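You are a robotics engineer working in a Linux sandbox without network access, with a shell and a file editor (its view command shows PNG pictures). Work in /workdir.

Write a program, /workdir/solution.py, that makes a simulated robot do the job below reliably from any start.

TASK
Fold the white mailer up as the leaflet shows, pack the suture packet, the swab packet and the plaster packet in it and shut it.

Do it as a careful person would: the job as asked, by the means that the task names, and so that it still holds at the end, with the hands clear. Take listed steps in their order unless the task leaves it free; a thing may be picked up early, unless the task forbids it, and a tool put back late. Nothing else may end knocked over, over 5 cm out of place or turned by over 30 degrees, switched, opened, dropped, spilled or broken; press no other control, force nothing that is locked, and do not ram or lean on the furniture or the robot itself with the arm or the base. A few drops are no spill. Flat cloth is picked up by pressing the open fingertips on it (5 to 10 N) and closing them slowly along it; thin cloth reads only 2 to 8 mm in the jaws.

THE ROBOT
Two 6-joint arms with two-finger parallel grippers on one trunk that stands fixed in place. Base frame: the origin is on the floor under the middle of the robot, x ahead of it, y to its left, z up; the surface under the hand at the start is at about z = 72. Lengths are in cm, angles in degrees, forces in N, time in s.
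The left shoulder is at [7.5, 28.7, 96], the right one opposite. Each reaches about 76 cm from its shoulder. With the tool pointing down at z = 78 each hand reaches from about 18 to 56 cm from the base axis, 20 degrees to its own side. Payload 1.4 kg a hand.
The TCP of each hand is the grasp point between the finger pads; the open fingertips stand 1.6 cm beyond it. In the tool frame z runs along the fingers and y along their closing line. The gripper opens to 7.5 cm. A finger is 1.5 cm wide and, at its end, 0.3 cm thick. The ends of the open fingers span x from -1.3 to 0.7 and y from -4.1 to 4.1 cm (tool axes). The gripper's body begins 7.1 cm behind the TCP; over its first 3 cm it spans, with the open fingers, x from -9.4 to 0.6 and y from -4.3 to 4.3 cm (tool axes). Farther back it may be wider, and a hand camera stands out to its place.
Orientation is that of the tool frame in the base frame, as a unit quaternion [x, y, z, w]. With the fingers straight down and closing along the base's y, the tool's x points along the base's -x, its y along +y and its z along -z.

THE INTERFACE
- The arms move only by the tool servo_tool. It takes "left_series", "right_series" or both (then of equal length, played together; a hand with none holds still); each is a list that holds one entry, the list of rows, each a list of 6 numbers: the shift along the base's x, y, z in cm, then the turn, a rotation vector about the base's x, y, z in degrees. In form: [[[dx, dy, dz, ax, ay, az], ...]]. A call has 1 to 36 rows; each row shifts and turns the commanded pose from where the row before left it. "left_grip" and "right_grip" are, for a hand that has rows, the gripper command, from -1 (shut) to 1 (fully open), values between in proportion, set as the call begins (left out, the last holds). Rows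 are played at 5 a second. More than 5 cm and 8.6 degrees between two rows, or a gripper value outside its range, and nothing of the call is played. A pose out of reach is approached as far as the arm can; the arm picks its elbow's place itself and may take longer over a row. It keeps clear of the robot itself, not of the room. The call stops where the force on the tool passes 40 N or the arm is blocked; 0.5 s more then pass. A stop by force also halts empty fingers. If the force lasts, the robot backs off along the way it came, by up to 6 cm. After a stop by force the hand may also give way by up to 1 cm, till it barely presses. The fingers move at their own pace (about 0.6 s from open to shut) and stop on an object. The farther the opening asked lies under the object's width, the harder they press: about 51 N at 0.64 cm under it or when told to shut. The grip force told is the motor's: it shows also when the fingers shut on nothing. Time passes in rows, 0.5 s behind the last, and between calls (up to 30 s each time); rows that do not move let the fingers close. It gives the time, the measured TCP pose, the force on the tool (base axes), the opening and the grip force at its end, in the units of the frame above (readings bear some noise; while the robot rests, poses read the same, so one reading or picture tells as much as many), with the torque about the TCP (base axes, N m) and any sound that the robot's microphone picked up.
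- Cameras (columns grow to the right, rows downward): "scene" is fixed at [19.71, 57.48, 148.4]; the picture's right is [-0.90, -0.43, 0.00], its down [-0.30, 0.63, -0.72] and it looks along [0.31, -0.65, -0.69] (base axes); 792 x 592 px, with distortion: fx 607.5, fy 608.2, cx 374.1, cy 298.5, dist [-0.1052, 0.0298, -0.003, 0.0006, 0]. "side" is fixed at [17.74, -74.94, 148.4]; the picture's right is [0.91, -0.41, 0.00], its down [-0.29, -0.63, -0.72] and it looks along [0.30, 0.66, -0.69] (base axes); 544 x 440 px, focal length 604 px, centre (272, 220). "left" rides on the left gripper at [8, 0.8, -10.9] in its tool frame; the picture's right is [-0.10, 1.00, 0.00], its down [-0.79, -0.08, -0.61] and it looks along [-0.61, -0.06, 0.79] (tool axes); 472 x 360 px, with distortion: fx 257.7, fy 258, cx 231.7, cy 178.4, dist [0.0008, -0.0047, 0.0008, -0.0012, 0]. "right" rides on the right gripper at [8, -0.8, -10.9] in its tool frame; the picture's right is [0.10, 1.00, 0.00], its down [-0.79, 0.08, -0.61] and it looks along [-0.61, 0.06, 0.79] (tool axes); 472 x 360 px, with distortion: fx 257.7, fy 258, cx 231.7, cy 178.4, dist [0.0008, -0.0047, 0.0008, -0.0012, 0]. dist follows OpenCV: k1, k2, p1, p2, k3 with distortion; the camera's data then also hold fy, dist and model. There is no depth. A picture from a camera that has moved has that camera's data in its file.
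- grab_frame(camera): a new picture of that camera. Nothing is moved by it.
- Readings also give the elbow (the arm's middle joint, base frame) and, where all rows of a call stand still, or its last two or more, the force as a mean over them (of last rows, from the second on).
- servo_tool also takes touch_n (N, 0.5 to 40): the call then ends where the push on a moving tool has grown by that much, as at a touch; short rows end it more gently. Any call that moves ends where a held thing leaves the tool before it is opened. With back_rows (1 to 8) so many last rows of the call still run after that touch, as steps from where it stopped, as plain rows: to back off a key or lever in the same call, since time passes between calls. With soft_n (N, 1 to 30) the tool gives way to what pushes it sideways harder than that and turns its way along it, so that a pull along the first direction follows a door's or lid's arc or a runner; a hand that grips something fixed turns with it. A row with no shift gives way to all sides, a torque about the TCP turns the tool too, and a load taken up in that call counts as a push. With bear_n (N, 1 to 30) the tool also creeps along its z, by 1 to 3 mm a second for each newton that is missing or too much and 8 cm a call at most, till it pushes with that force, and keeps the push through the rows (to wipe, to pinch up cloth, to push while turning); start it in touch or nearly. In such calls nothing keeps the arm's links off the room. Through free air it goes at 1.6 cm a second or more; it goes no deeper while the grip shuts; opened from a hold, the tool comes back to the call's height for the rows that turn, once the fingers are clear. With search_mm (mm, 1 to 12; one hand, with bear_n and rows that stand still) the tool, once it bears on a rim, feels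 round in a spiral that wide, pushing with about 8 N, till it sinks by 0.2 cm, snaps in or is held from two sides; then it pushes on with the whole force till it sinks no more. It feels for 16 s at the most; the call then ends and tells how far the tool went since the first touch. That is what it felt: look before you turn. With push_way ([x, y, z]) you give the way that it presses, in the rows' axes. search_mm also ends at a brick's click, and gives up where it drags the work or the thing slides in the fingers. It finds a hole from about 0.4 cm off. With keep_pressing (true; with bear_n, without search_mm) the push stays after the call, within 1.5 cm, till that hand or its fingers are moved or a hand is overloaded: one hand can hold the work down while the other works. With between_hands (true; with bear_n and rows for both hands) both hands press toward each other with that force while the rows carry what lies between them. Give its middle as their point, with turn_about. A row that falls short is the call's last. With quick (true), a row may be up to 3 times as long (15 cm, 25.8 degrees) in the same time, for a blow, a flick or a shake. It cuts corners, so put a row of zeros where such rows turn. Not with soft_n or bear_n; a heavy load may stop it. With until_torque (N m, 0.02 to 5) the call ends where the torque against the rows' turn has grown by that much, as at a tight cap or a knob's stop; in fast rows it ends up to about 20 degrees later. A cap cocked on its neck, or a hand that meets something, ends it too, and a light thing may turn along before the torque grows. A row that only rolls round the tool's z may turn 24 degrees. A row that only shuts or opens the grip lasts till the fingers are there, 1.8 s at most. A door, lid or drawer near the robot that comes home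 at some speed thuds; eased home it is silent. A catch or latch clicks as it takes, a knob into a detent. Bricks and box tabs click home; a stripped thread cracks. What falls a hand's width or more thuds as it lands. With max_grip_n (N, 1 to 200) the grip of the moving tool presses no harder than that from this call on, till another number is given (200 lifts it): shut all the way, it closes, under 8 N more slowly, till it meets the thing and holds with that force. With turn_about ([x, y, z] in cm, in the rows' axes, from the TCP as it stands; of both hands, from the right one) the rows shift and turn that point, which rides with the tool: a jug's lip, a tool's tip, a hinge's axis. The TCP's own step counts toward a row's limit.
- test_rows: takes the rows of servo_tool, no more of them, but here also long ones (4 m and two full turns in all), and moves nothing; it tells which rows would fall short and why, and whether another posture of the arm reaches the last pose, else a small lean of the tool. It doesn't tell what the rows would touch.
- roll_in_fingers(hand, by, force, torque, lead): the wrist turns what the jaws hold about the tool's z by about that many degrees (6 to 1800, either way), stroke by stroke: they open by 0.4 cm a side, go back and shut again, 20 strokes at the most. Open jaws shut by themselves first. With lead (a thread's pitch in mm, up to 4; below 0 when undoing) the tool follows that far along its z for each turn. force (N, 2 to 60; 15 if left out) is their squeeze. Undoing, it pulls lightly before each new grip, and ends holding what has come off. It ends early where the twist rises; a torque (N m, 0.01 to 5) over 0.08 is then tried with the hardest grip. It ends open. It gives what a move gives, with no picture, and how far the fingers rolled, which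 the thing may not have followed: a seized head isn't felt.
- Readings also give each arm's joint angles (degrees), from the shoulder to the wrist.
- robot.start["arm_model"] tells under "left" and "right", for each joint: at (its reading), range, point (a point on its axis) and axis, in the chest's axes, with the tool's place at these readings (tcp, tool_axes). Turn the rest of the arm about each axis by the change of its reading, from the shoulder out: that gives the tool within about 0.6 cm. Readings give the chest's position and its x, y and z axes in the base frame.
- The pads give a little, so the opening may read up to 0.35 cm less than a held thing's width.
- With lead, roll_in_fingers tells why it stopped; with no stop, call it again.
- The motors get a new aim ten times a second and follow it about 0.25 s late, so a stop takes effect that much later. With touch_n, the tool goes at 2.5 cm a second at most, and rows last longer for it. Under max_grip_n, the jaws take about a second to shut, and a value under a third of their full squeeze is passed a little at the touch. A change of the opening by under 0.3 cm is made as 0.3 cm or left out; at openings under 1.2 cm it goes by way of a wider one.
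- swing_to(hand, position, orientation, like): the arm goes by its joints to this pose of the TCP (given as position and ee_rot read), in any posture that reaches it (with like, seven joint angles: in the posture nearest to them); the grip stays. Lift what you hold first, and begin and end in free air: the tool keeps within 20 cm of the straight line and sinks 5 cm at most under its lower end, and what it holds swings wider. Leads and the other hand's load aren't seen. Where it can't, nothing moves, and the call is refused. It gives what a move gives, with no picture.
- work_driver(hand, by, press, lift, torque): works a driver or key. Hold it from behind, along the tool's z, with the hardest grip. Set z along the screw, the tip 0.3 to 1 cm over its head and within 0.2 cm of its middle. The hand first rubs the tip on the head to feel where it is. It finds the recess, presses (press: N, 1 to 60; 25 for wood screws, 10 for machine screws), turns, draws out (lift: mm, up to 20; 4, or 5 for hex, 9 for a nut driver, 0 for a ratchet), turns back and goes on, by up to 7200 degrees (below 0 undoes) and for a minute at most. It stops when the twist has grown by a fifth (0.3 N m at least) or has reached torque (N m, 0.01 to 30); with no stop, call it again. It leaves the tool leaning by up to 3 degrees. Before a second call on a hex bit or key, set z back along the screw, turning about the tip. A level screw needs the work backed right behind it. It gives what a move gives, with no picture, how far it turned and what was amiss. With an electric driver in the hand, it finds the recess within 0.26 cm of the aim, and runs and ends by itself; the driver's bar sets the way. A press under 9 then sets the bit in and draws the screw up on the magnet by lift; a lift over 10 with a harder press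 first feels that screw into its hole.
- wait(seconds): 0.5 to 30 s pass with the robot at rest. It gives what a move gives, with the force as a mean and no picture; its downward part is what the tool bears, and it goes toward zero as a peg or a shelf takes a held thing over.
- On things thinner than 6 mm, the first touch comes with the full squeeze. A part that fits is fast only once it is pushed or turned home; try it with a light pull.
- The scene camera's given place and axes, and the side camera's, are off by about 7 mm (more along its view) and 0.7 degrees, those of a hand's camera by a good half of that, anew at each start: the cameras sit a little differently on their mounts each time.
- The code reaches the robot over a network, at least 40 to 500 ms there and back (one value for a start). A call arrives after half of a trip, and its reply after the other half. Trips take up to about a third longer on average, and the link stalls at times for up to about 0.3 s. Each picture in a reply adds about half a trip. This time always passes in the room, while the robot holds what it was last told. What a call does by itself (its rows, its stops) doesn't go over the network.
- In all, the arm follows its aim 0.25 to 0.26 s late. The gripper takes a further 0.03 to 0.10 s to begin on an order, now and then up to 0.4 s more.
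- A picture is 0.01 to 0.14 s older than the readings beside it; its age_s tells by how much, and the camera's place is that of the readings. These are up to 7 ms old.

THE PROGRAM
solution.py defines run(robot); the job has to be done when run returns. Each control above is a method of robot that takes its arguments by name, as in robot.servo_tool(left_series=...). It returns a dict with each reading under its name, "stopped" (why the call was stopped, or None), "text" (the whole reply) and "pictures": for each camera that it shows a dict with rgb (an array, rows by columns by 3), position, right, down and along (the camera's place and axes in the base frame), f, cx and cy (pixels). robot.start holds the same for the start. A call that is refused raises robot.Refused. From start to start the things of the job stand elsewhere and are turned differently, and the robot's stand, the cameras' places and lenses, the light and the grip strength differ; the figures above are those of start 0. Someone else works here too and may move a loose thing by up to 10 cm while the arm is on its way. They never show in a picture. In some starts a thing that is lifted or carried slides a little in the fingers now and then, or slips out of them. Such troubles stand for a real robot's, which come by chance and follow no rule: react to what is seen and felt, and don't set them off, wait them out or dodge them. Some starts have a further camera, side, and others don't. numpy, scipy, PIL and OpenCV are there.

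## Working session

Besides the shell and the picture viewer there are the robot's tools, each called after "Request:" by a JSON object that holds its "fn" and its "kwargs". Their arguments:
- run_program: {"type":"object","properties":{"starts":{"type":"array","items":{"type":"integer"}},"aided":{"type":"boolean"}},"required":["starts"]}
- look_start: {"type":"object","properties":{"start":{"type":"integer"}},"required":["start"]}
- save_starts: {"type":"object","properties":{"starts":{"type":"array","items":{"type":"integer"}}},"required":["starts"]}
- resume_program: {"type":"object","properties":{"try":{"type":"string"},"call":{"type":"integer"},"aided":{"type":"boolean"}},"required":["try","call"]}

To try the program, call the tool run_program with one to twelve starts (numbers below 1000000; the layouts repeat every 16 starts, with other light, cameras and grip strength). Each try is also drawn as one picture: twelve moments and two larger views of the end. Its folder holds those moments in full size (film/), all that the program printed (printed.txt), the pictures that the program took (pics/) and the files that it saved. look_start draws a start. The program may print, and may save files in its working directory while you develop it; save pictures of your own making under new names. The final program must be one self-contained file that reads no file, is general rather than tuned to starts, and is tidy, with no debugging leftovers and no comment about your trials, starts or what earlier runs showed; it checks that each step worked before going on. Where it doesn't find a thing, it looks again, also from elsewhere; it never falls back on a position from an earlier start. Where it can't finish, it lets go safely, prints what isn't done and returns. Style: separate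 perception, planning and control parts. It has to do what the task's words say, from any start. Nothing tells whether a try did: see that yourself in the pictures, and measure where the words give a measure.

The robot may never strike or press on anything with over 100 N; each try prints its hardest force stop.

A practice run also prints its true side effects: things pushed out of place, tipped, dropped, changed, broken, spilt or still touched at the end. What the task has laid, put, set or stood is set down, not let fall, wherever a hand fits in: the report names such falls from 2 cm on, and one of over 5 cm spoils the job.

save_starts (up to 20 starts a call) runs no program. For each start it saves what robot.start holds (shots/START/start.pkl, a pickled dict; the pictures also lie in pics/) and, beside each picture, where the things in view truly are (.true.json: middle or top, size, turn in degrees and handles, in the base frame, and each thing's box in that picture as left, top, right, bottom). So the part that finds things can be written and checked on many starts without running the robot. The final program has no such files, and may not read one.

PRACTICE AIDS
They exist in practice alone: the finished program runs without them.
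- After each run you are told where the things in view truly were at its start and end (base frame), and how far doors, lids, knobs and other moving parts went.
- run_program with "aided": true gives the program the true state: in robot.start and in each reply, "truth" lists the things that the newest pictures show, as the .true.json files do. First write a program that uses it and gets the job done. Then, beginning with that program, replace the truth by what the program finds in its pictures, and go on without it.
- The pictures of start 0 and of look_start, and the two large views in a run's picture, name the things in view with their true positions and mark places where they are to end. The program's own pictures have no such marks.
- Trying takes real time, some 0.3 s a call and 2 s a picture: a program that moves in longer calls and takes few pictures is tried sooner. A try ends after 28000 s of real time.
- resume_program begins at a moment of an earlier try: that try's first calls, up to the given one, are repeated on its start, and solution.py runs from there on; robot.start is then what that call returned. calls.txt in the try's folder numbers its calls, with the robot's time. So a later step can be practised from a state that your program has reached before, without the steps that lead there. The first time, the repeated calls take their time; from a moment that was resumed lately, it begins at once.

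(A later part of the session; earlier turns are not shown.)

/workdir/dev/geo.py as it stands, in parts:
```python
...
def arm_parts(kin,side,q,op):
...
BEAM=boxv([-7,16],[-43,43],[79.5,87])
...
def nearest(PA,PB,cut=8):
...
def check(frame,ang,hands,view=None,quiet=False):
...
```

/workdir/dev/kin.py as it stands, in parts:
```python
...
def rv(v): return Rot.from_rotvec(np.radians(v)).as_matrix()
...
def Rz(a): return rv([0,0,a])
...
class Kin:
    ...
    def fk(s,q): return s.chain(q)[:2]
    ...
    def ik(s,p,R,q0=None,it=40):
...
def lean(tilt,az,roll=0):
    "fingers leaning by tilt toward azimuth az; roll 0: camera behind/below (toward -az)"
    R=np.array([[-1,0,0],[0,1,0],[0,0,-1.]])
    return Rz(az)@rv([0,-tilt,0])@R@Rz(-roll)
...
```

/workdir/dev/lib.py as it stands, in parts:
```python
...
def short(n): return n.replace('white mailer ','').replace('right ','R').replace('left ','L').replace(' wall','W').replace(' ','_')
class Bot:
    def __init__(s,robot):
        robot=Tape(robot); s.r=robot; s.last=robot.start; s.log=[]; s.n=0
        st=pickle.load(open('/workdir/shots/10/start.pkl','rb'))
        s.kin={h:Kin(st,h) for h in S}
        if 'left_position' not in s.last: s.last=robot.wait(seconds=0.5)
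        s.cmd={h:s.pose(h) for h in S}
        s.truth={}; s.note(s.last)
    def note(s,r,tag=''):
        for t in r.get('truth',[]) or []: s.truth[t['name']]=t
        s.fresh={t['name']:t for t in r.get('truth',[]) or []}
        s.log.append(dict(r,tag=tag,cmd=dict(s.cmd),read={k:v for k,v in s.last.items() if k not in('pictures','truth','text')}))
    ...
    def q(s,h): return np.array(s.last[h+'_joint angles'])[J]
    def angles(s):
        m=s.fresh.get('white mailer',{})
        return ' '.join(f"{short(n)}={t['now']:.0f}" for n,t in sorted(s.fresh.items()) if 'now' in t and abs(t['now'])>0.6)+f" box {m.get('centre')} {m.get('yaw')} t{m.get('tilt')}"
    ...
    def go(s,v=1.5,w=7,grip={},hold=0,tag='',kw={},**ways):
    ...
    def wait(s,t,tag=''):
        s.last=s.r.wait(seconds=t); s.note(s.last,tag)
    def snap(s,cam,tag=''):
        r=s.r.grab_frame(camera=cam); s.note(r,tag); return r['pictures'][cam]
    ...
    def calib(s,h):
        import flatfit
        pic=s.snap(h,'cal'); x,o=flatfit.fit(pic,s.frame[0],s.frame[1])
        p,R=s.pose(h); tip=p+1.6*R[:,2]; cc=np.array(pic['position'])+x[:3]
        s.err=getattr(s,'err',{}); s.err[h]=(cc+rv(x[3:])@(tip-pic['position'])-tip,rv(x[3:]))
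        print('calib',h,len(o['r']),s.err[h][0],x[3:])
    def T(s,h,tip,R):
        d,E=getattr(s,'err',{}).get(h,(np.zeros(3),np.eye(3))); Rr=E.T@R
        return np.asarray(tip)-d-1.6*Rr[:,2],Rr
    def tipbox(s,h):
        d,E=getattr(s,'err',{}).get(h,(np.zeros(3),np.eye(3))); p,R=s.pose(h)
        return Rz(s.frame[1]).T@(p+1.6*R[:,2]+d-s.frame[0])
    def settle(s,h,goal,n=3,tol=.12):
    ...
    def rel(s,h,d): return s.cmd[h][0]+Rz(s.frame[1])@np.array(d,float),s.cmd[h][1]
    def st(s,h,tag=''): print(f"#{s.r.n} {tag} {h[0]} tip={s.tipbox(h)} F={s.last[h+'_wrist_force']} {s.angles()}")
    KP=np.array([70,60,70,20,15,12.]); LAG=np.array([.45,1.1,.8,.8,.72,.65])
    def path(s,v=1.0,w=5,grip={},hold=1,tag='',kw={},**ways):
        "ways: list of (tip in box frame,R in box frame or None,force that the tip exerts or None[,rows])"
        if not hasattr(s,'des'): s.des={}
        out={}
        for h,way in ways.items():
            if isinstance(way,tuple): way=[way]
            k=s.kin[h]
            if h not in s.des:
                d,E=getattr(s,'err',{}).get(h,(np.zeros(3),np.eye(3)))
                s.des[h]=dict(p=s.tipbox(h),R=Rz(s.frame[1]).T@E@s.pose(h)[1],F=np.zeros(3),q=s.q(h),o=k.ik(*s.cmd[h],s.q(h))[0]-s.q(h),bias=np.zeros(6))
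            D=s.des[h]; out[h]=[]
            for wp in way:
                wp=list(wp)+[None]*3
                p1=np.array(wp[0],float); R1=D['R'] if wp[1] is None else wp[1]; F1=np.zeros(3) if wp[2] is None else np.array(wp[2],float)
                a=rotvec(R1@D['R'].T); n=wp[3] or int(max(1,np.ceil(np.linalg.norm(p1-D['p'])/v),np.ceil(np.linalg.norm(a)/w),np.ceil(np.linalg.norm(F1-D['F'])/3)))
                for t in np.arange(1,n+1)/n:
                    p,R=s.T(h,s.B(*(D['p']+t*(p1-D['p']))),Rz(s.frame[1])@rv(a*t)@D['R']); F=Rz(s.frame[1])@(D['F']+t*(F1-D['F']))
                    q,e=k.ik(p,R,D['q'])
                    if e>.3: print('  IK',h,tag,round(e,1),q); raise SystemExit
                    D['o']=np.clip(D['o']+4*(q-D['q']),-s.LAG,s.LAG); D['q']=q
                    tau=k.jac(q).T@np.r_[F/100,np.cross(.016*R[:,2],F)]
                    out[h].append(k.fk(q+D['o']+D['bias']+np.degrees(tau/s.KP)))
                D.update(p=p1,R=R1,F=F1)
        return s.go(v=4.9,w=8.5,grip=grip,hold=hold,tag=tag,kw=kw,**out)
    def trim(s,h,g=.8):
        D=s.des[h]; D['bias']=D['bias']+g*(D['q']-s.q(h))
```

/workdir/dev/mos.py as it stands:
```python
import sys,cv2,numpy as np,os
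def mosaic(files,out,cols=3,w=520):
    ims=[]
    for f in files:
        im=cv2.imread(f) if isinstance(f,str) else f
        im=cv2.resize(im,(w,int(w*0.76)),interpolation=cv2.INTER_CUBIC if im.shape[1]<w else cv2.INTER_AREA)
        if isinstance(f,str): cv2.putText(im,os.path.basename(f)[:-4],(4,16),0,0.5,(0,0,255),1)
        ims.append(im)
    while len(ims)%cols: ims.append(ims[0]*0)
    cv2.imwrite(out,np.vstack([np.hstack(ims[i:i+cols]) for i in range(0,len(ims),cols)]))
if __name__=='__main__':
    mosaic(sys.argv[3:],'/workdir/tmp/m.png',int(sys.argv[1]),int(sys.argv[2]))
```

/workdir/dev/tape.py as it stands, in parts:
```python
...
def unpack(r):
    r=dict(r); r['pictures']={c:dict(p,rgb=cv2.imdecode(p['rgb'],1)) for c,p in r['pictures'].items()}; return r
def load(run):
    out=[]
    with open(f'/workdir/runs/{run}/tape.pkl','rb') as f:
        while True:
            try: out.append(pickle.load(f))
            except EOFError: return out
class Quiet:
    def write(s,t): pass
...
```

```bash
cd /workdir; python3 - <<'E'
s=open('dev/lib.py').read()
s=s.replace("s.truth={}; s.note(s.last)","s.truth={}; s.wp={h:np.array([0,0,1.6]) for h in S}; s.note(s.last)")
s=s.replace("return np.asarray(tip)-d-1.6*Rr[:,2],Rr","return np.asarray(tip)-d-1.6*Rr[:,2]-R@(s.wp[h]-[0,0,1.6]),Rr")
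s=s.replace("return Rz(s.frame[1]).T@(p+1.6*R[:,2]+d-s.frame[0])","return Rz(s.frame[1]).T@(p+1.6*R[:,2]+d+E@R@(s.wp[h]-[0,0,1.6])-s.frame[0])")
s=s.replace("np.cross(.016*R[:,2],F)","np.cross(R@s.wp[h]/100,F)")
s+='''    def point(s,h,pt):
        pt=np.array(pt,float)
        if h in getattr(s,'des',{}): s.des[h]['p']=s.des[h]['p']+s.des[h]['R']@(pt-s.wp[h])
        s.wp[h]=pt
    def grip(s,h,op,n=None,hold=3):
        s.go(grip={h:np.clip(op/3.75-1,-1,1)},hold=hold,kw={} if n is None else {'max_grip_n':n})
'''
s=s.replace("""F={s.last[h+'_wrist_force']} {s.angles()}")""","""F={s.last[h+'_wrist_force']} op={s.last[h+'_opening']}/{s.last[h+'_grasp_force']} {s.angles()} {s.last.get('sound','')}")""")
open('dev/lib.py','w').write(s)
E
cat > solution.py <<'E'
import sys; sys.path.insert(0,'/workdir/dev')
from lib import *
np.set_printoptions(precision=2,suppress=True,linewidth=200)
def run(robot):
    b=Bot(robot); b.frame=(np.array([39.2,-7,72.]),0.6); h='right'
    try:
        R0=lean(0,0,0); Rt=lambda a: rv([-a,0,0])@R0
        b.path(right=((-2,-17,12),R0),v=3,w=7); b.trim(h); b.path(right=((-2,-18,8),R0)); b.calib(h)
        b.point(h,(-.3,3.75,1.6)); b.path(right=((0,-15.5,2.5),Rt(-3))); b.calib(h); b.trim(h,.5)
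        b.path(right=((0,-15.5,1.0),Rt(-3))); b.st(h,'above');b.trim(h,.5)
        b.path(right=[((0,-15.5,.3),Rt(-3)),((0,-15.5,.3),Rt(-4),(0,0,-14))],v=.4); b.st(h,'down'); b.snap(h)
        b.grip(h,0,8,8); b.st(h,'shut'); b.snap(h)
        b.point(h,(-.3,b.last['right_opening']/2,1.6)); p=b.des[h]['p']
        for a in(2,6,10,15,20,30,40,50):
            b.path(right=[(p,Rt(a),(0,0,-14))],w=3); b.st(h,f'tilt{a}')
            if a in(20,50): b.snap(h)
        b.grip(h,7.5,200); b.st(h,'open')
        b.path(right=[(p+[0,0,8],Rt(50))],w=3); b.st(h,'up'); b.wait(10); b.st(h,'wait'); b.snap(h)
    except SystemExit: pass
E
```

```text
(no output)
```

Request:
{"fn": "run_program", "kwargs": {"starts": [10], "aided": true}}

```text
start 10: the program ran to its end; ended at 50 s after 24 calls; force stops 0; side effects: none; picture: runs/015_start10/film.png
truly, at the start (base frame, cm): white mailer middle [39.2, -7.0, 72.1], turned -89.0 degrees; suture packet middle [35.2, 26.6, 72.8], turned 143.0 degrees; white mailer inside top [39.6, -7.0, 72.3], turned -89.0 degrees; swab packet middle [55.9, 17.0, 72.8], turned -37.0 degrees; plaster packet middle [63.1, -27.2, 72.8], turned -47.0 degrees; white mailer right outer wall middle [39.3, -19.5, 72.1], turned to -0.0 degrees (shut 90.0, open 0.0); white mailer right front ear middle [30.9, -18.5, 72.1], turned to -0.0 degrees (shut 90.0, open 0.0); white mailer right wall top middle [39.3, -23.0, 72.1], turned to 0.0 degrees (shut 90.0, open 0.0); white mailer front wall middle [30.7, -7.1, 72.1], turned to 0.0 degrees (shut 90.0, open 0.0); white mailer right back ear middle [47.7, -18.3, 72.1], turned to 0.0 degrees (shut 90.0, open 0.0); white mailer right inner wall middle [39.4, -26.4, 72.1], turned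 to 0.0 degrees (shut 90.0, open 0.0); white mailer back wall middle [47.8, -6.9, 72.1], turned to -0.0 degrees (shut 90.0, open 0.0); white mailer right lid wing middle [56.2, -17.4, 72.1], turned to 0.0 degrees (shut 90.0, open 0.0); white mailer left front ear middle [30.7, 4.3, 72.1], turned to -0.0 degrees (shut 90.0, open 0.0); white mailer left outer wall middle [39.1, 5.5, 72.1], turned to -0.0 degrees (shut 90.0, open 0.0); white mailer lid middle [56.1, -6.9, 72.1], turned to -0.0 degrees (shut 90.0, open 0.0)
truly, at the end (base frame, cm): white mailer middle [38.8, -7.0, 72.2], turned -90.0 degrees; suture packet middle [35.2, 26.6, 72.8], turned 143.0 degrees; white mailer inside top [39.2, -7.0, 72.3], turned -90.0 degrees; swab packet middle [55.9, 17.0, 72.8], turned -37.0 degrees; plaster packet middle [63.1, -27.2, 72.8], turned -47.0 degrees; white mailer right inner wall middle [38.7, -26.2, 73.4], turned to 23.1 degrees (shut 90.0, open 0.0); white mailer right wall top middle [38.7, -23.0, 72.2], turned to -0.3 degrees (shut 90.0, open 0.0); white mailer right outer wall middle [38.7, -19.5, 72.2], turned to 0.0 degrees (shut 90.0, open 0.0); white mailer right back ear middle [47.2, -18.4, 72.2], turned to 0.0 degrees (shut 90.0, open 0.0); white mailer right front ear middle [30.3, -18.3, 72.2], turned to 0.0 degrees (shut 90.0, open 0.0); white mailer right lid wing middle [55.7, -17.6, 72.2], turned to 0.0 degrees (shut 90.0, open 0.0); white mailer back wall middle [47.4, -7.1, 72.2], turned to -0.0 degrees (shut 90.0, open 0.0); white mailer front wall middle [30.3, -6.9, 72.2], turned to 0.0 degrees (shut 90.0, open 0.0); white mailer lid middle [55.8, -7.1, 72.2], turned to 0.0 degrees (shut 90.0, open 0.0); white mailer left front ear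 middle [30.5, 4.5, 72.2], turned to 0.0 degrees (shut 90.0, open 0.0); white mailer left back ear middle [47.3, 4.3, 72.2], turned to 0.0 degrees (shut 90.0, open 0.0)
truly, parts that move: white mailer right outer wall turns from 90 (shut) to 0 (open) degrees: -0 at the start, -0.1 to -0 on the way, 0 at the end; white mailer right front ear turns from 90 (shut) to 0 (open) degrees: -0 at the start, -0 to -0 on the way, 0 at the end; white mailer right wall top turns from 90 (shut) to 0 (open) degrees: 0 at the start, -0.4 to 2.5 on the way, -0.3 at the end; white mailer front wall turns from 90 (shut) to 0 (open) degrees: 0 at the start, 0 to 0 on the way, 0 at the end; white mailer right back ear turns from 90 (shut) to 0 (open) degrees: 0 at the start, 0 to 0 on the way, 0 at the end; white mailer right inner wall turns from 90 (shut) to 0 (open) degrees: 0 at the start, 0 to 52.4 on the way, 23.1 at the end; white mailer back wall turns from 90 (shut) to 0 (open) degrees: -0 at the start, -0 to -0 on the way, -0 at the end; white mailer right lid wing turns from 90 (shut) to 0 (open) degrees: 0 at the start, 0 to 0 on the way, 0 at the end
calib right 146 [-0.17 -0.05  0.48] [-1.42 -0.65 -0.29]
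calib right 105 [-0.23  0.03  0.33] [-1.6  -0.71 -0.5 ]
#6 above r tip=[  0.39 -15.48   1.26] F=[-0.5, 0.0, 1.7] op=7.51/0.0  box [39.2, -7.0, 72.1] -89.0 t0 
#7 down r tip=[  0.19 -15.63   0.45] F=[0.2, 2.8, 22.7] op=7.44/0.1  box [39.2, -7.0, 72.1] -89.0 t0 
#9 shut r tip=[  0.14 -15.94   0.4 ] F=[1.3, 1.9, 21.6] op=6.36/4.7  box [39.1, -7.4, 72.2] -89.0 t0 
#11 tilt2 r tip=[  0.14 -16.27   0.41] F=[0.0, -2.6, 15.8] op=6.18/11.7 RinnerW=5 box [39.1, -7.4, 72.1] -89.0 t0 
#12 tilt6 r tip=[  0.12 -16.25   0.39] F=[-0.3, -2.3, 14.7] op=6.18/11.5 RinnerW=9 box [39.1, -7.4, 72.2] -89.0 t0 
#13 tilt10 r tip=[  0.09 -16.23   0.35] F=[-1.3, -1.1, 17.5] op=6.14/9.9 RinnerW=13 Rwall_top=1 box [39.1, -7.4, 72.2] -89.0 t0 
#14 tilt15 r tip=[  0.08 -16.2    0.34] F=[-0.2, -1.8, 18.5] op=6.14/9.6 RinnerW=17 Rwall_top=2 box [39.1, -7.4, 72.2] -89.0 t0 
#15 tilt20 r tip=[  0.04 -16.18   0.34] F=[-0.5, -0.5, 17.3] op=6.1/8.1 RinnerW=22 Rwall_top=2 box [39.1, -7.4, 72.2] -89.0 t0 
#17 tilt30 r tip=[ -0.08 -16.2    0.22] F=[0.1, -1.0, 16.4] op=5.77/6.8 RinnerW=33 Rwall_top=1 box [39.1, -7.3, 72.2] -89.0 t0 
#18 tilt40 r tip=[ -0.17 -16.25   0.15] F=[-0.1, 0.4, 15.6] op=5.77/6.5 RinnerW=43 Rwall_top=1 box [39.1, -7.3, 72.2] -89.0 t0 
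#19 tilt50 r tip=[ -0.27 -16.28   0.15] F=[-0.5, 0.6, 13.7] op=5.77/6.2 RinnerW=52 Rwall_top=2 box [39.1, -7.3, 72.2] -89.0 t0 
#21 open r tip=[ -0.25 -16.77   0.75] F=[1.5, 0.4, 15.4] op=7.36/0.0 RinnerW=23 box [39.1, -7.3, 72.1] -89.0 t0 
#22 up r tip=[ -0.17 -15.79   7.85] F=[-0.4, -0.2, -2.4] op=7.47/0.1 RinnerW=23 box [38.8, -7.0, 72.2] -90.0 t0 
#23 wait r tip=[ -0.06 -15.78   7.96] F=[0.8, 0.5, -2.2] op=7.47/0.0 RinnerW=23 box [38.8, -7.0, 72.2] -90.0 t0
```

```bash
cd /workdir
echo "015_start10 23" > dev/resume.txt
python3 - <<'E'
s=open('/workdir/solution.py').read()
s=s.replace("    except SystemExit","""        b.frame=(np.array([38.8,-7,72.]),0.); b.point(h,(-.3,0,1.6)); b.point('left',(-.3,0,1.6))
        RR=lean(45,90,180); RL=lean(45,-75,180)
        b.path(right=[((0,-20,12),Rt(10)),((0,-26,10),lean(20,90,-45)),((0,-26,8),RR)],left=((0,0,12),RL),grip={'left':-1,'right':-1},v=3,w=8); b.trim(h); b.trim('left')
        b.path(left=((0,-8,6),RL),right=((0,-25,5),RR),v=2); b.calib('left'); b.trim('left',.5);b.trim(h,.5)
        b.path(left=((0,-9.8,1.5),RL),right=((0,-24,1),RR)); b.trim('left',.5)
        b.path(left=[((0,-9.8,.3),RL),((0,-9.8,.3),RL,(0,0,-12))],v=.5); b.st('left','hold')
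        def arc(a,r=4.5): return np.array([0,-16.3-r*np.cos(np.radians(a)),.15+r*np.sin(np.radians(a))])
        a0=15
        for a in(50,70,90,110,130,150):
            b.path(right=[(arc(x),RR) for x in range(a0,a+1,5)],v=1); b.st(h,f'push{a}')
            a0=max(15,a-55); b.path(right=[(arc(x),RR) for x in range(a,a0-1,-10)],v=1); b.st(h,f'back{a}')
        b.snap(h)
    except SystemExit""")
open('/workdir/solution.py','w').write(s)
E
cd dev; python3 - <<'E'
from geo import *
fr=(np.array([38.8,-7,72.]),0.)
for rl in (0,180):
  for rr in (0,180):
    print(rl,rr); check(fr,{'Rin':23},{'left':((0,-9.8,.3),lean(45,-75,rl),0),'right':((0,-20.6,1.3),lean(45,90,rr),0)})
    check(fr,{'Rin':150},{'left':((0,-9.8,.3),lean(45,-75,rl),0),'right':((0,-12.5,2.6),lean(45,90,rr),0)})
E
```

```text
0 0
l: q=[ 51  57  88  -7  73 -17]  beam 8.0 low 2.2cam base:fa0=0.0 Rout:fa0=0.0 | r: q=[ -13   41  114   38   46 -108]  beam 8.0 low 3.2cam Rin:fa0=0.0 | arms 6.9 fb3 fa2
l: q=[ 51  57  88  -7  73 -17]  beam 8.0 low 2.2cam base:fa0=0.0 Rout:fa0=0.0 Rin:fb1=0.5 | r: q=[  1  35 121  23  45 -88]  beam 8.0 low 4.5cam Rin:fa0=0.0 | arms 0.0 fb2 fb2
0 180
l: q=[ 51  57  88  -7  73 -17]  beam 8.0 low 2.2cam base:fa0=0.0 Rout:fa0=0.0 | r: q=[-23  56 103  42  49  60]  beam 8.0 low 0.8plate Rin:fa1=0.0 | arms 8.0 None None
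l: q=[ 51  57  88  -7  73 -17]  beam 8.0 low 2.2cam base:fa0=0.0 Rout:fa0=0.0 Rin:fb1=0.5 | r: q=[-10  49 115  26  46  77]  beam 8.0 low 2.1plate Rin:fb0=0.0 | arms 2.0 fb0 fb0
180 0
l: q=[ 46  60 104 -26  70 118] IKFAIL13.9 beam 8.0 low -2.0plate base:fb0=0.0 front:plate=0.0 Rout:fb0=0.6 | r: q=[ -13   41  114   38   46 -108]  beam 8.0 low 3.2cam Rin:fa0=0.0 | arms 8.0 None None
l: q=[ 46  60 104 -26  70 118] IKFAIL13.9 beam 8.0 low -2.0plate base:fb0=0.0 front:plate=0.0 Rout:fb0=0.6 | r: q=[  1  35 121  23  45 -88]  beam 8.0 low 4.5cam Rin:fa0=0.0 | arms 5.1 fb1 fa0
180 180
l: q=[ 46  60 104 -26  70 118] IKFAIL13.9 beam 8.0 low -2.0plate base:fb0=0.0 front:plate=0.0 Rout:fb0=0.6 | r: q=[-23  56 103  42  49  60]  beam 8.0 low 0.8plate Rin:fa1=0.0 | arms 8.0 None None
l: q=[ 46  60 104 -26  70 118] IKFAIL13.9 beam 8.0 low -2.0plate base:fb0=0.0 front:plate=0.0 Rout:fb0=0.6 | r: q=[-10  49 115  26  46  77]  beam 8.0 low 2.1plate Rin:fb0=0.0 | arms 5.2 fb0 fb0
```

```bash
cd /workdir; ls runs/015_start10/pics; python3 dev/mos.py 3 500 runs/015_start10/pics/*right*.png
```

```text
000_left.json
000_left.png
000_right.json
000_right.png
000_scene.json
000_scene.png
000_side.json
000_side.png
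003_right.json
003_right.png
006_right.json
006_right.png
009_right.json
009_right.png
012_right.json
012_right.png
019_right.json
019_right.png
024_right.json
024_right.png
030_right.json
030_right.png
```

View /workdir/tmp/m.png

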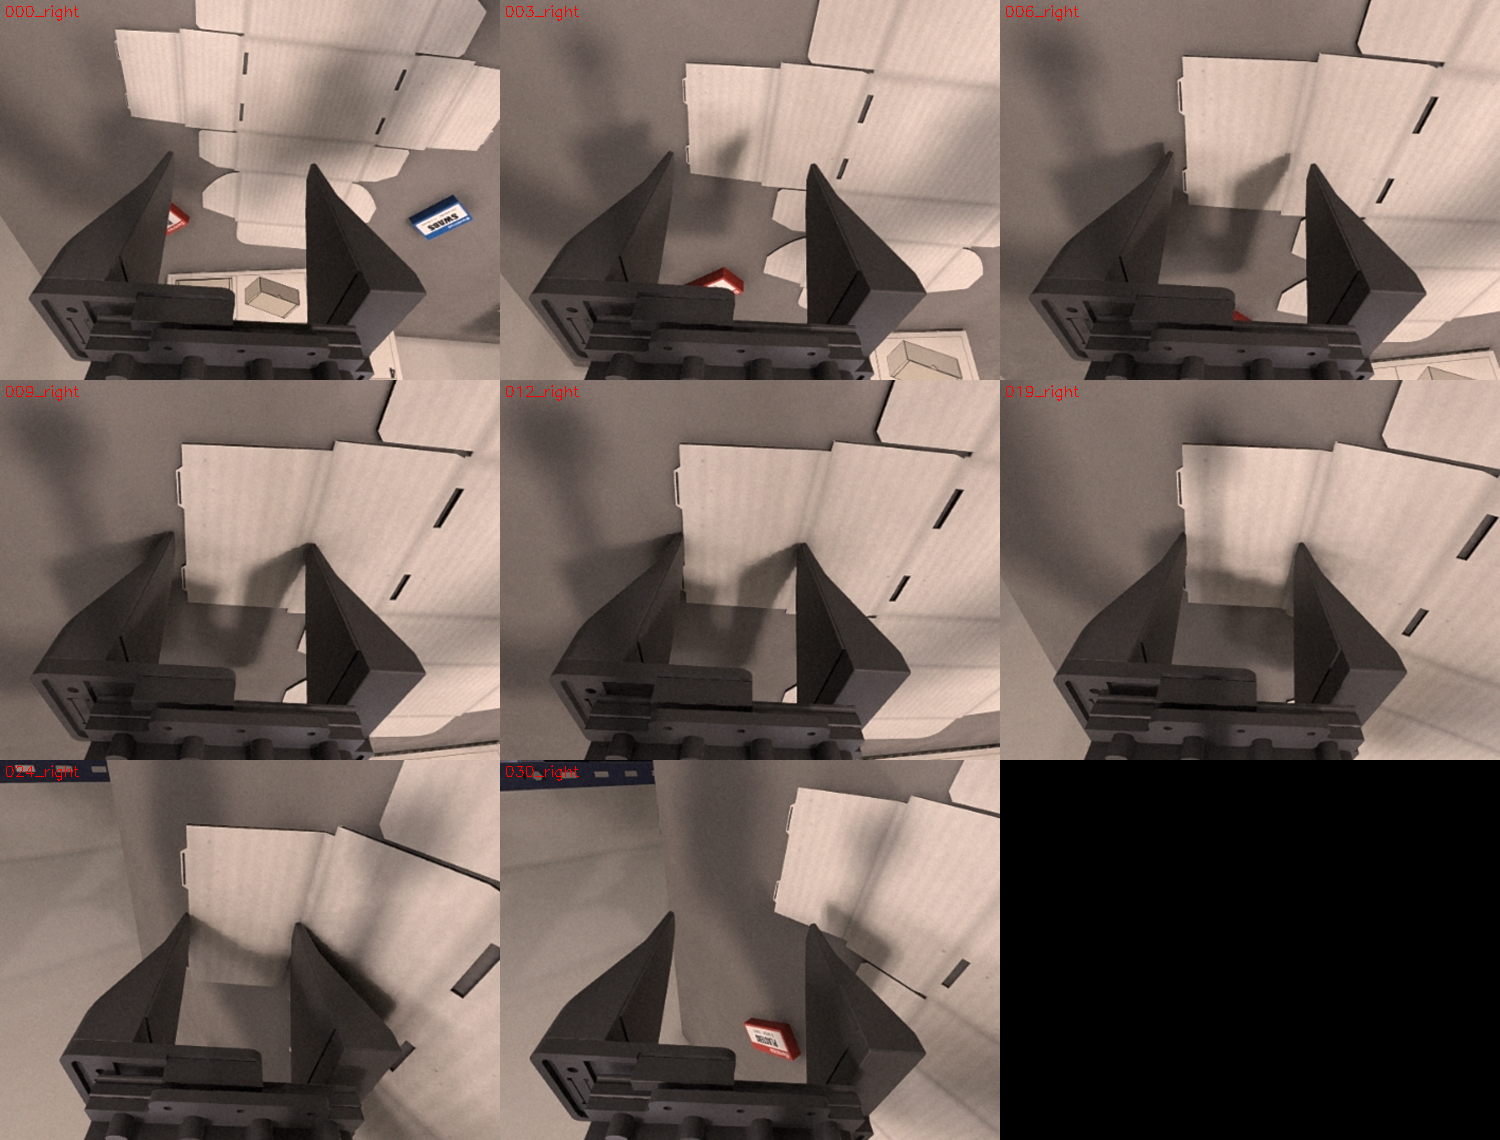

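```bash
cd /workdir; python3 - <<'E'
s=open('/workdir/solution.py').read()
s=s.replace("RR=lean(45,90,180); RL=lean(45,-75,180)","RR=lean(42,90,0); RL=lean(45,-75,0)").replace("lean(20,90,-45)","lean(20,90,45)")
s=s.replace("(0,-9.8,","(1.5,-9.8,").replace("np.array([0,-16.3-r","np.array([-1.5,-16.3-r").replace("right=((0,-24,1),RR)","right=((-1.5,-24,1),RR)").replace("(50,70,90,110,130,150)","(50,70,90,110,130)")
open('/workdir/solution.py','w').write(s)
E
cd dev; python3 - <<'E'
from geo import *
fr=(np.array([38.8,-7,72.]),0.)
print(lean(20,90,45),lean(0,0,0),lean(42,90,0))
check(fr,{'Rin':130},{'left':((1.5,-9.8,.3),lean(45,-75,0),0),'right':((-1.5,-13.4,3.6),lean(42,90,0),0)})
E
```

```text
[[ 7.07106781e-01 -7.07106781e-01  7.59437276e-17]
 [-6.64463024e-01 -6.64463024e-01  3.42020143e-01]
 [-2.41844763e-01 -2.41844763e-01 -9.39692621e-01]] [[-1.  0.  0.]
 [ 0.  1.  0.]
 [ 0.  0. -1.]] [[-1.65011299e-16 -1.00000000e+00  1.48576841e-16]
 [-7.43144825e-01  2.22044605e-16  6.69130606e-01]
 [-6.69130606e-01  0.00000000e+00 -7.43144825e-01]]
l: q=[ 50  59  84  -5  72 -19]  beam 8.0 low 2.2cam base:fa0=0.0 Rout:fa0=0.0 | r: q=[  1  30 124  25  48 -88]  beam 8.0 low 6.3cam Rin:fa0=0.0 | arms 0.2 fb2 fb2
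```

Request:
{"fn": "resume_program", "kwargs": {"try": "runs/015_start10", "call": 23, "aided": true}}

```text
start 10: the program ran to its end; ended at 51 s after 1 calls; force stops 0; side effects: none; picture: runs/016_start10/film.png
truly, at the start (base frame, cm): white mailer middle [39.2, -7.0, 72.1], turned -89.0 degrees; suture packet middle [35.2, 26.6, 72.8], turned 143.0 degrees; white mailer inside top [39.6, -7.0, 72.3], turned -89.0 degrees; swab packet middle [55.9, 17.0, 72.8], turned -37.0 degrees; plaster packet middle [63.1, -27.2, 72.8], turned -47.0 degrees; white mailer right outer wall middle [39.3, -19.5, 72.1], turned to -0.0 degrees (shut 90.0, open 0.0); white mailer right front ear middle [30.9, -18.5, 72.1], turned to -0.0 degrees (shut 90.0, open 0.0); white mailer right wall top middle [39.3, -23.0, 72.1], turned to 0.0 degrees (shut 90.0, open 0.0); white mailer front wall middle [30.7, -7.1, 72.1], turned to 0.0 degrees (shut 90.0, open 0.0); white mailer right back ear middle [47.7, -18.3, 72.1], turned to 0.0 degrees (shut 90.0, open 0.0); white mailer right inner wall middle [39.4, -26.4, 72.1], turned to 0.0 degrees (shut 90.0, open 0.0); white mailer back wall middle [47.8, -6.9, 72.1], turned to -0.0 degrees (shut 90.0, open 0.0); white mailer right lid wing middle [56.2, -17.4, 72.1], turned to 0.0 degrees (shut 90.0, open 0.0); white mailer left front ear middle [30.7, 4.3, 72.1], turned to -0.0 degrees (shut 90.0, open 0.0); white mailer left outer wall middle [39.1, 5.5, 72.1], turned to -0.0 degrees (shut 90.0, open 0.0); white mailer lid middle [56.1, -6.9, 72.1], turned to -0.0 degrees (shut 90.0, open 0.0)
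truly, at the end (base frame, cm): white mailer middle [38.8, -7.0, 72.2], turned -90.0 degrees; suture packet middle [35.2, 26.6, 72.8], turned 143.0 degrees; white mailer inside top [39.2, -7.0, 72.3], turned -90.0 degrees; swab packet middle [55.9, 17.0, 72.8], turned -37.0 degrees; plaster packet middle [63.1, -27.2, 72.8], turned -47.0 degrees; white mailer right inner wall middle [38.7, -26.2, 73.4], turned to 23.1 degrees (shut 90.0, open 0.0); white mailer right wall top middle [38.7, -23.0, 72.2], turned to -0.3 degrees (shut 90.0, open 0.0); white mailer right outer wall middle [38.7, -19.5, 72.2], turned to 0.0 degrees (shut 90.0, open 0.0); white mailer right back ear middle [47.2, -18.4, 72.2], turned to 0.0 degrees (shut 90.0, open 0.0); white mailer right front ear middle [30.3, -18.3, 72.2], turned to 0.0 degrees (shut 90.0, open 0.0); white mailer right lid wing middle [55.7, -17.6, 72.2], turned to 0.0 degrees (shut 90.0, open 0.0); white mailer back wall middle [47.4, -7.1, 72.2], turned to -0.0 degrees (shut 90.0, open 0.0); white mailer front wall middle [30.3, -6.9, 72.2], turned to 0.0 degrees (shut 90.0, open 0.0); white mailer lid middle [55.8, -7.1, 72.2], turned to 0.0 degrees (shut 90.0, open 0.0); white mailer left front ear middle [30.5, 4.5, 72.2], turned to 0.0 degrees (shut 90.0, open 0.0); white mailer left back ear middle [47.3, 4.3, 72.2], turned to 0.0 degrees (shut 90.0, open 0.0)
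truly, parts that move: white mailer right outer wall turns from 90 (shut) to 0 (open) degrees: -0 at the start, -0.1 to -0 on the way, 0 at the end; white mailer right front ear turns from 90 (shut) to 0 (open) degrees: -0 at the start, -0 to -0 on the way, 0 at the end; white mailer right wall top turns from 90 (shut) to 0 (open) degrees: 0 at the start, -0.4 to 2.5 on the way, -0.3 at the end; white mailer front wall turns from 90 (shut) to 0 (open) degrees: 0 at the start, 0 to 0 on the way, 0 at the end; white mailer right back ear turns from 90 (shut) to 0 (open) degrees: 0 at the start, 0 to 0 on the way, 0 at the end; white mailer right inner wall turns from 90 (shut) to 0 (open) degrees: 0 at the start, 0 to 52.4 on the way, 23.1 at the end; white mailer back wall turns from 90 (shut) to 0 (open) degrees: -0 at the start, -0 to -0 on the way, -0 at the end; white mailer right lid wing turns from 90 (shut) to 0 (open) degrees: 0 at the start, 0 to 0 on the way, 0 at the end
#23 wait r tip=[ -0.06 -15.78   7.96] F=[0.8, 0.5, -2.2] op=7.47/0.0 RinnerW=23 box [38.8, -7.0, 72.2] -90.0 t0 
  IK right  0.6 [  -7.71   15.09  121.72   41.08   71.46 -118.  ]
```

```bash
cd /workdir; sed -i 's/lean(20,90,45)/lean(20,90,-45)/; s/(50,70,90,110,130)/(50,70,90,110,125)/' solution.py
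cat > dev/dry.py <<'E'
"""Dry run of solution.py on a kinematic stand-in (replays the tape first when resume.txt is used: python3 dry.py resume | python3 dry.py <start>)."""
import sys,os,pickle,importlib.util
sys.path.insert(0,'/workdir/dev'); os.makedirs('/tmp/dry',exist_ok=True); os.chdir('/tmp/dry')
from geo import *
import tape
class Fake:
    class Refused(Exception): pass
    def __init__(s,arg):
        if arg=='resume':
            run,n=open('/workdir/dev/resume.txt').read().split(); T=tape.load(run)[:int(n)+1]
            s.start=[tape.unpack(t[2]) for t in T if 'left_position' in t[2]][-1]
        else: s.start=pickle.load(open(f'/workdir/shots/{arg}/start.pkl','rb'))
        s.last={k:v for k,v in s.start.items() if k not in('pictures','truth')}; s.last['pictures']={}; s.last['stopped']=None; s.n=0
        s.cmd={h:[np.array(s.last[h+'_position']),Rot.from_quat(s.last[h+'_ee_rot']).as_matrix()] for h in('left','right')}
        s.q={h:np.array(s.last[h+'_joint angles'])[J] for h in s.cmd}; s.op={h:s.last[h+'_opening'] for h in s.cmd}
    def servo_tool(s,**a):
        n=max(len(a[k][0]) for k in a if k.endswith('series')); worst=[(9,),(9,)]; s.n+=1
        for h in s.cmd:
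            if h+'_grip' in a: s.op[h]=(a[h+'_grip']+1)*3.75
        for i in range(n):
            for h in s.cmd:
                if h+'_series' in a:
                    r=np.array(a[h+'_series'][0][i]); s.cmd[h]=[s.cmd[h][0]+r[:3],rv(r[3:])@s.cmd[h][1]]
                    s.q[h],e=KIN[h].ik(*s.cmd[h],s.q[h])
                    if e>.3: print('DRY out of reach',h,s.q[h])
            if i%3==0 or i==n-1:
                A={h:arm_parts(KIN[h],h,s.q[h],s.op[h]) for h in s.cmd}
                worst[0]=min(worst[0],nearest(A['left'],A['right'],2),key=lambda x:x[0])
                for h in A: worst[1]=min(worst[1],nearest({k:v for k,v in A[h].items() if k!='upper'},{'beam':BEAM},2),key=lambda x:x[0])
        for w in worst:
            if w[0]<1.2: print('DRY guard',w)
        for h in s.cmd:
            p,R=KIN[h].fk(s.q[h]); s.last.update({h+'_position':list(p),h+'_ee_rot':list(Rot.from_matrix(R).as_quat()),h+'_joint angles':list(np.insert(s.q[h],2,0)),h+'_opening':s.op[h]})
        s.last['t']+=n*.2+.7
        return dict(s.last)
    def wait(s,seconds): return dict(s.last)
    def grab_frame(s,camera): return {'pictures':{camera:dict(rgb=np.zeros((9,9,3),np.uint8),dry=True)}}
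spec=importlib.util.spec_from_file_location('sol','/workdir/solution.py'); m=importlib.util.module_from_spec(spec); spec.loader.exec_module(m)
m.run(Fake(sys.argv[1]))
E
python3 - <<'E'
s=open('/workdir/dev/lib.py').read()
s=s.replace("pic=s.snap(h,'cal'); x,o=","pic=s.snap(h,'cal')\n        if pic.get('dry'): return\n        x,o=")
open('/workdir/dev/lib.py','w').write(s)
E
python3 dev/dry.py resume | cut -c1-120
```

```text
#23 wait r tip=[ -0.06 -15.78   7.96] F=[0.8, 0.5, -2.2] op=7.47/0.0 RinnerW=23 box [38.8, -7.0, 72.2] -90.0 t0 
#29 hold l tip=[-2.98 -4.   -8.27] F=[-0.6, 0.9, -0.2] op=0.0/0.1  box None None tNone 
#30 push50 r tip=[ -1.59 -18.89   4.25] F=[0.8, 0.5, -2.2] op=0.0/0.0  box None None tNone 
#31 back50 r tip=[ -0.62 -21.36   1.26] F=[0.8, 0.5, -2.2] op=0.0/0.0  box None None tNone 
#32 push70 r tip=[ -1.13 -17.58   4.97] F=[0.8, 0.5, -2.2] op=0.0/0.0  box None None tNone 
#33 back70 r tip=[ -0.62 -21.36   1.26] F=[0.8, 0.5, -2.2] op=0.0/0.0  box None None tNone 
#34 push90 r tip=[ -1.16 -16.     5.24] F=[0.8, 0.5, -2.2] op=0.0/0.0  box None None tNone 
#35 back90 r tip=[ -1.27 -20.4    2.76] F=[0.8, 0.5, -2.2] op=0.0/0.0  box None None tNone 
#36 push110 r tip=[ -1.22 -14.42   4.87] F=[0.8, 0.5, -2.2] op=0.0/0.0  box None None tNone 
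#37 back110 r tip=[ -1.27 -19.18   3.78] F=[0.8, 0.5, -2.2] op=0.0/0.0  box None None tNone 
#38 push125 r tip=[ -1.9  -13.35   3.26] F=[0.8, 0.5, -2.2] op=0.0/0.0  box None None tNone 
#39 back125 r tip=[ -1.26 -18.07   4.22] F=[0.8, 0.5, -2.2] op=0.0/0.0  box None None tNone 
```

Request:
{"fn": "resume_program", "kwargs": {"try": "runs/015_start10", "call": 23, "aided": true}}

```text
start 10: the program ran to its end; ended at 94 s after 17 calls; force stops 0; side effects: kit box is still touched; kit box right side is still touched; kit box right inner is still touched; picture: runs/017_start10/film.png
truly, at the start (base frame, cm): white mailer middle [39.2, -7.0, 72.1], turned -89.0 degrees; suture packet middle [35.2, 26.6, 72.8], turned 143.0 degrees; white mailer inside top [39.6, -7.0, 72.3], turned -89.0 degrees; swab packet middle [55.9, 17.0, 72.8], turned -37.0 degrees; plaster packet middle [63.1, -27.2, 72.8], turned -47.0 degrees; white mailer right outer wall middle [39.3, -19.5, 72.1], turned to -0.0 degrees (shut 90.0, open 0.0); white mailer right front ear middle [30.9, -18.5, 72.1], turned to -0.0 degrees (shut 90.0, open 0.0); white mailer right wall top middle [39.3, -23.0, 72.1], turned to 0.0 degrees (shut 90.0, open 0.0); white mailer front wall middle [30.7, -7.1, 72.1], turned to 0.0 degrees (shut 90.0, open 0.0); white mailer right back ear middle [47.7, -18.3, 72.1], turned to 0.0 degrees (shut 90.0, open 0.0); white mailer right inner wall middle [39.4, -26.4, 72.1], turned to 0.0 degrees (shut 90.0, open 0.0); white mailer back wall middle [47.8, -6.9, 72.1], turned to -0.0 degrees (shut 90.0, open 0.0); white mailer right lid wing middle [56.2, -17.4, 72.1], turned to 0.0 degrees (shut 90.0, open 0.0); white mailer left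 front ear middle [30.7, 4.3, 72.1], turned to -0.0 degrees (shut 90.0, open 0.0); white mailer left outer wall middle [39.1, 5.5, 72.1], turned to -0.0 degrees (shut 90.0, open 0.0); white mailer lid middle [56.1, -6.9, 72.1], turned to -0.0 degrees (shut 90.0, open 0.0)
truly, at the end (base frame, cm): white mailer middle [39.0, -7.2, 72.2], turned -90.0 degrees; suture packet middle [35.2, 26.6, 72.8], turned 143.0 degrees; white mailer inside top [39.4, -7.2, 72.3], turned -90.0 degrees; swab packet middle [55.9, 17.0, 72.8], turned -37.0 degrees; plaster packet middle [63.1, -27.2, 72.8], turned -47.0 degrees; white mailer right inner wall middle [38.9, -24.0, 75.2], turned to 76.2 degrees (shut 90.0, open 0.0); white mailer right outer wall middle [38.9, -19.7, 72.2], turned to 0.0 degrees (shut 90.0, open 0.0); white mailer right wall top middle [38.9, -23.1, 72.2], turned to 3.7 degrees (shut 90.0, open 0.0); white mailer right back ear middle [47.3, -18.6, 72.2], turned to 0.0 degrees (shut 90.0, open 0.0); white mailer back wall middle [47.6, -7.2, 72.2], turned to 0.0 degrees (shut 90.0, open 0.0); white mailer right front ear middle [30.5, -18.5, 72.2], turned to 0.0 degrees (shut 90.0, open 0.0); white mailer right lid wing middle [55.9, -17.8, 72.2], turned to 0.0 degrees (shut 90.0, open 0.0); white mailer front wall middle [30.5, -7.1, 72.2], turned to 0.0 degrees (shut 90.0, open 0.0); white mailer lid middle [55.9, -7.3, 72.2], turned to -0.0 degrees (shut 90.0, open 0.0); white mailer left back ear middle [47.5, 4.1, 72.2], turned to 0.0 degrees (shut 90.0, open 0.0); white mailer left outer wall middle [39.1, 5.3, 72.2], turned to -0.0 degrees (shut 90.0, open 0.0)
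truly, parts that move: white mailer right outer wall turns from 90 (shut) to 0 (open) degrees: -0 at the start, -0 to 4.2 on the way, 0 at the end; white mailer right front ear turns from 90 (shut) to 0 (open) degrees: -0 at the start, -0 to -0 on the way, 0 at the end; white mailer right wall top turns from 90 (shut) to 0 (open) degrees: 0 at the start, -0.3 to 11.4 on the way, 3.7 at the end; white mailer front wall turns from 90 (shut) to 0 (open) degrees: 0 at the start, 0 to 0 on the way, 0 at the end; white mailer right back ear turns from 90 (shut) to 0 (open) degrees: 0 at the start, 0 to 0 on the way, 0 at the end; white mailer right inner wall turns from 90 (shut) to 0 (open) degrees: 0 at the start, 0 to 115.4 on the way, 76.2 at the end; white mailer back wall turns from 90 (shut) to 0 (open) degrees: -0 at the start, -0 to -0 on the way, 0 at the end; white mailer right lid wing turns from 90 (shut) to 0 (open) degrees: 0 at the start, 0 to 0 on the way, 0 at the end
#23 wait r tip=[ -0.06 -15.78   7.96] F=[0.8, 0.5, -2.2] op=7.47/0.0 RinnerW=23 box [38.8, -7.0, 72.2] -90.0 t0 
calib left 103 [ 0.95  1.06 -1.14] [3.   3.31 1.01]
#29 hold l tip=[  3.16 -10.37   0.65] F=[-0.1, 3.2, 16.4] op=0.0/42.3 RinnerW=23 box [38.9, -7.2, 72.2] -90.0 t0 
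#30 push50 r tip=[ -1.59 -20.64   3.48] F=[1.6, -5.9, 0.8] op=0.0/41.3 RinnerW=41 Rwall_top=5 box [39.0, -7.1, 72.2] -90.0 t0 
#31 back50 r tip=[ -1.53 -21.96   1.57] F=[-3.2, -2.4, 3.9] op=0.0/40.6 RinnerW=26 box [39.0, -7.1, 72.2] -90.0 t0 
#32 push70 r tip=[ -1.33 -18.57   4.71] F=[2.0, -4.4, 2.8] op=0.0/40.4 RinnerW=60 Rwall_top=10 box [39.0, -7.1, 72.2] -90.0 t0 
#33 back70 r tip=[ -1.27 -21.59   1.86] F=[-2.7, -1.8, 3.0] op=0.0/40.6 RinnerW=33 Rwall_top=1 box [39.0, -7.1, 72.2] -90.0 t0 
#34 push90 r tip=[ -1.25 -16.72   4.69] F=[2.6, -2.9, -0.1] op=0.0/41.1 RinnerW=74 RouterW=2 Rwall_top=10 box [39.0, -7.1, 72.2] -90.0 t0 
#35 back90 r tip=[ -1.34 -20.17   3.03] F=[-2.2, 1.3, 1.3] op=0.0/40.9 RinnerW=51 Rwall_top=4 box [39.0, -7.1, 72.2] -90.0 t0 
#36 push110 r tip=[ -1.34 -15.49   4.14] F=[2.0, -4.0, -0.3] op=0.0/40.6 RinnerW=92 RouterW=4 Rwall_top=11 box [39.0, -7.2, 72.2] -90.0 t0 
#37 back110 r tip=[ -1.17 -18.99   4.03] F=[-3.0, 1.5, 1.3] op=0.0/40.7 RinnerW=63 RouterW=1 Rwall_top=4 box [39.0, -7.2, 72.2] -90.0 t0 
#38 push125 r tip=[ -1.47 -14.34   3.63] F=[0.7, -2.6, 3.3] op=0.0/41.5 RinnerW=115 RouterW=2 Rwall_top=10 box [39.0, -7.2, 72.2] -90.0 t0 
#39 back125 r tip=[ -1.21 -17.78   4.52] F=[-3.3, 2.4, 0.9] op=0.0/40.8 RinnerW=76 Rwall_top=4 box [39.0, -7.2, 72.2] -90.0 t0
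```

```bash
cd /workdir; echo "017_start10 39" > dev/resume.txt
python3 - <<'E'
s=open('/workdir/solution.py').read()
s=s.replace("        b.snap(h)\n    except SystemExit","""        def free(t):
            b.path(right=[(arc(60,5.5),RR),((-1.5,-23,4),RR)]); b.st(h,'free '+t); print([(short(n),x['now']) for n,x in b.fresh.items() if 'now' in x and abs(x['now'])>.05])
        free('125')
        b.path(left=[((1.5,-9.8,.3),RL),((1.5,-9.8,2),RL),((1,-5,2),RL),((1,-5,.3),RL),((1,-5,.3),RL,(0,0,-12))],v=1); b.st('left','hold')
        for a,t in((125,15),(150,0),(170,0)):
            b.path(right=[(arc(x),RR) for x in range(50,a+1,5)],v=1); b.st(h,f'push{a}')
            if t: b.wait(t); b.st(h,'held')
            b.path(right=[(arc(x),RR) for x in range(a,70,-10)],v=1); free(str(a))
        b.wait(20); b.st(h,'waited')
        b.snap(h)
    except SystemExit""")
open('/workdir/solution.py','w').write(s)
E
python3 dev/dry.py resume | cut -c1-120 | grep -v '^#'
```

```text
[]
[]
[]
[]
```

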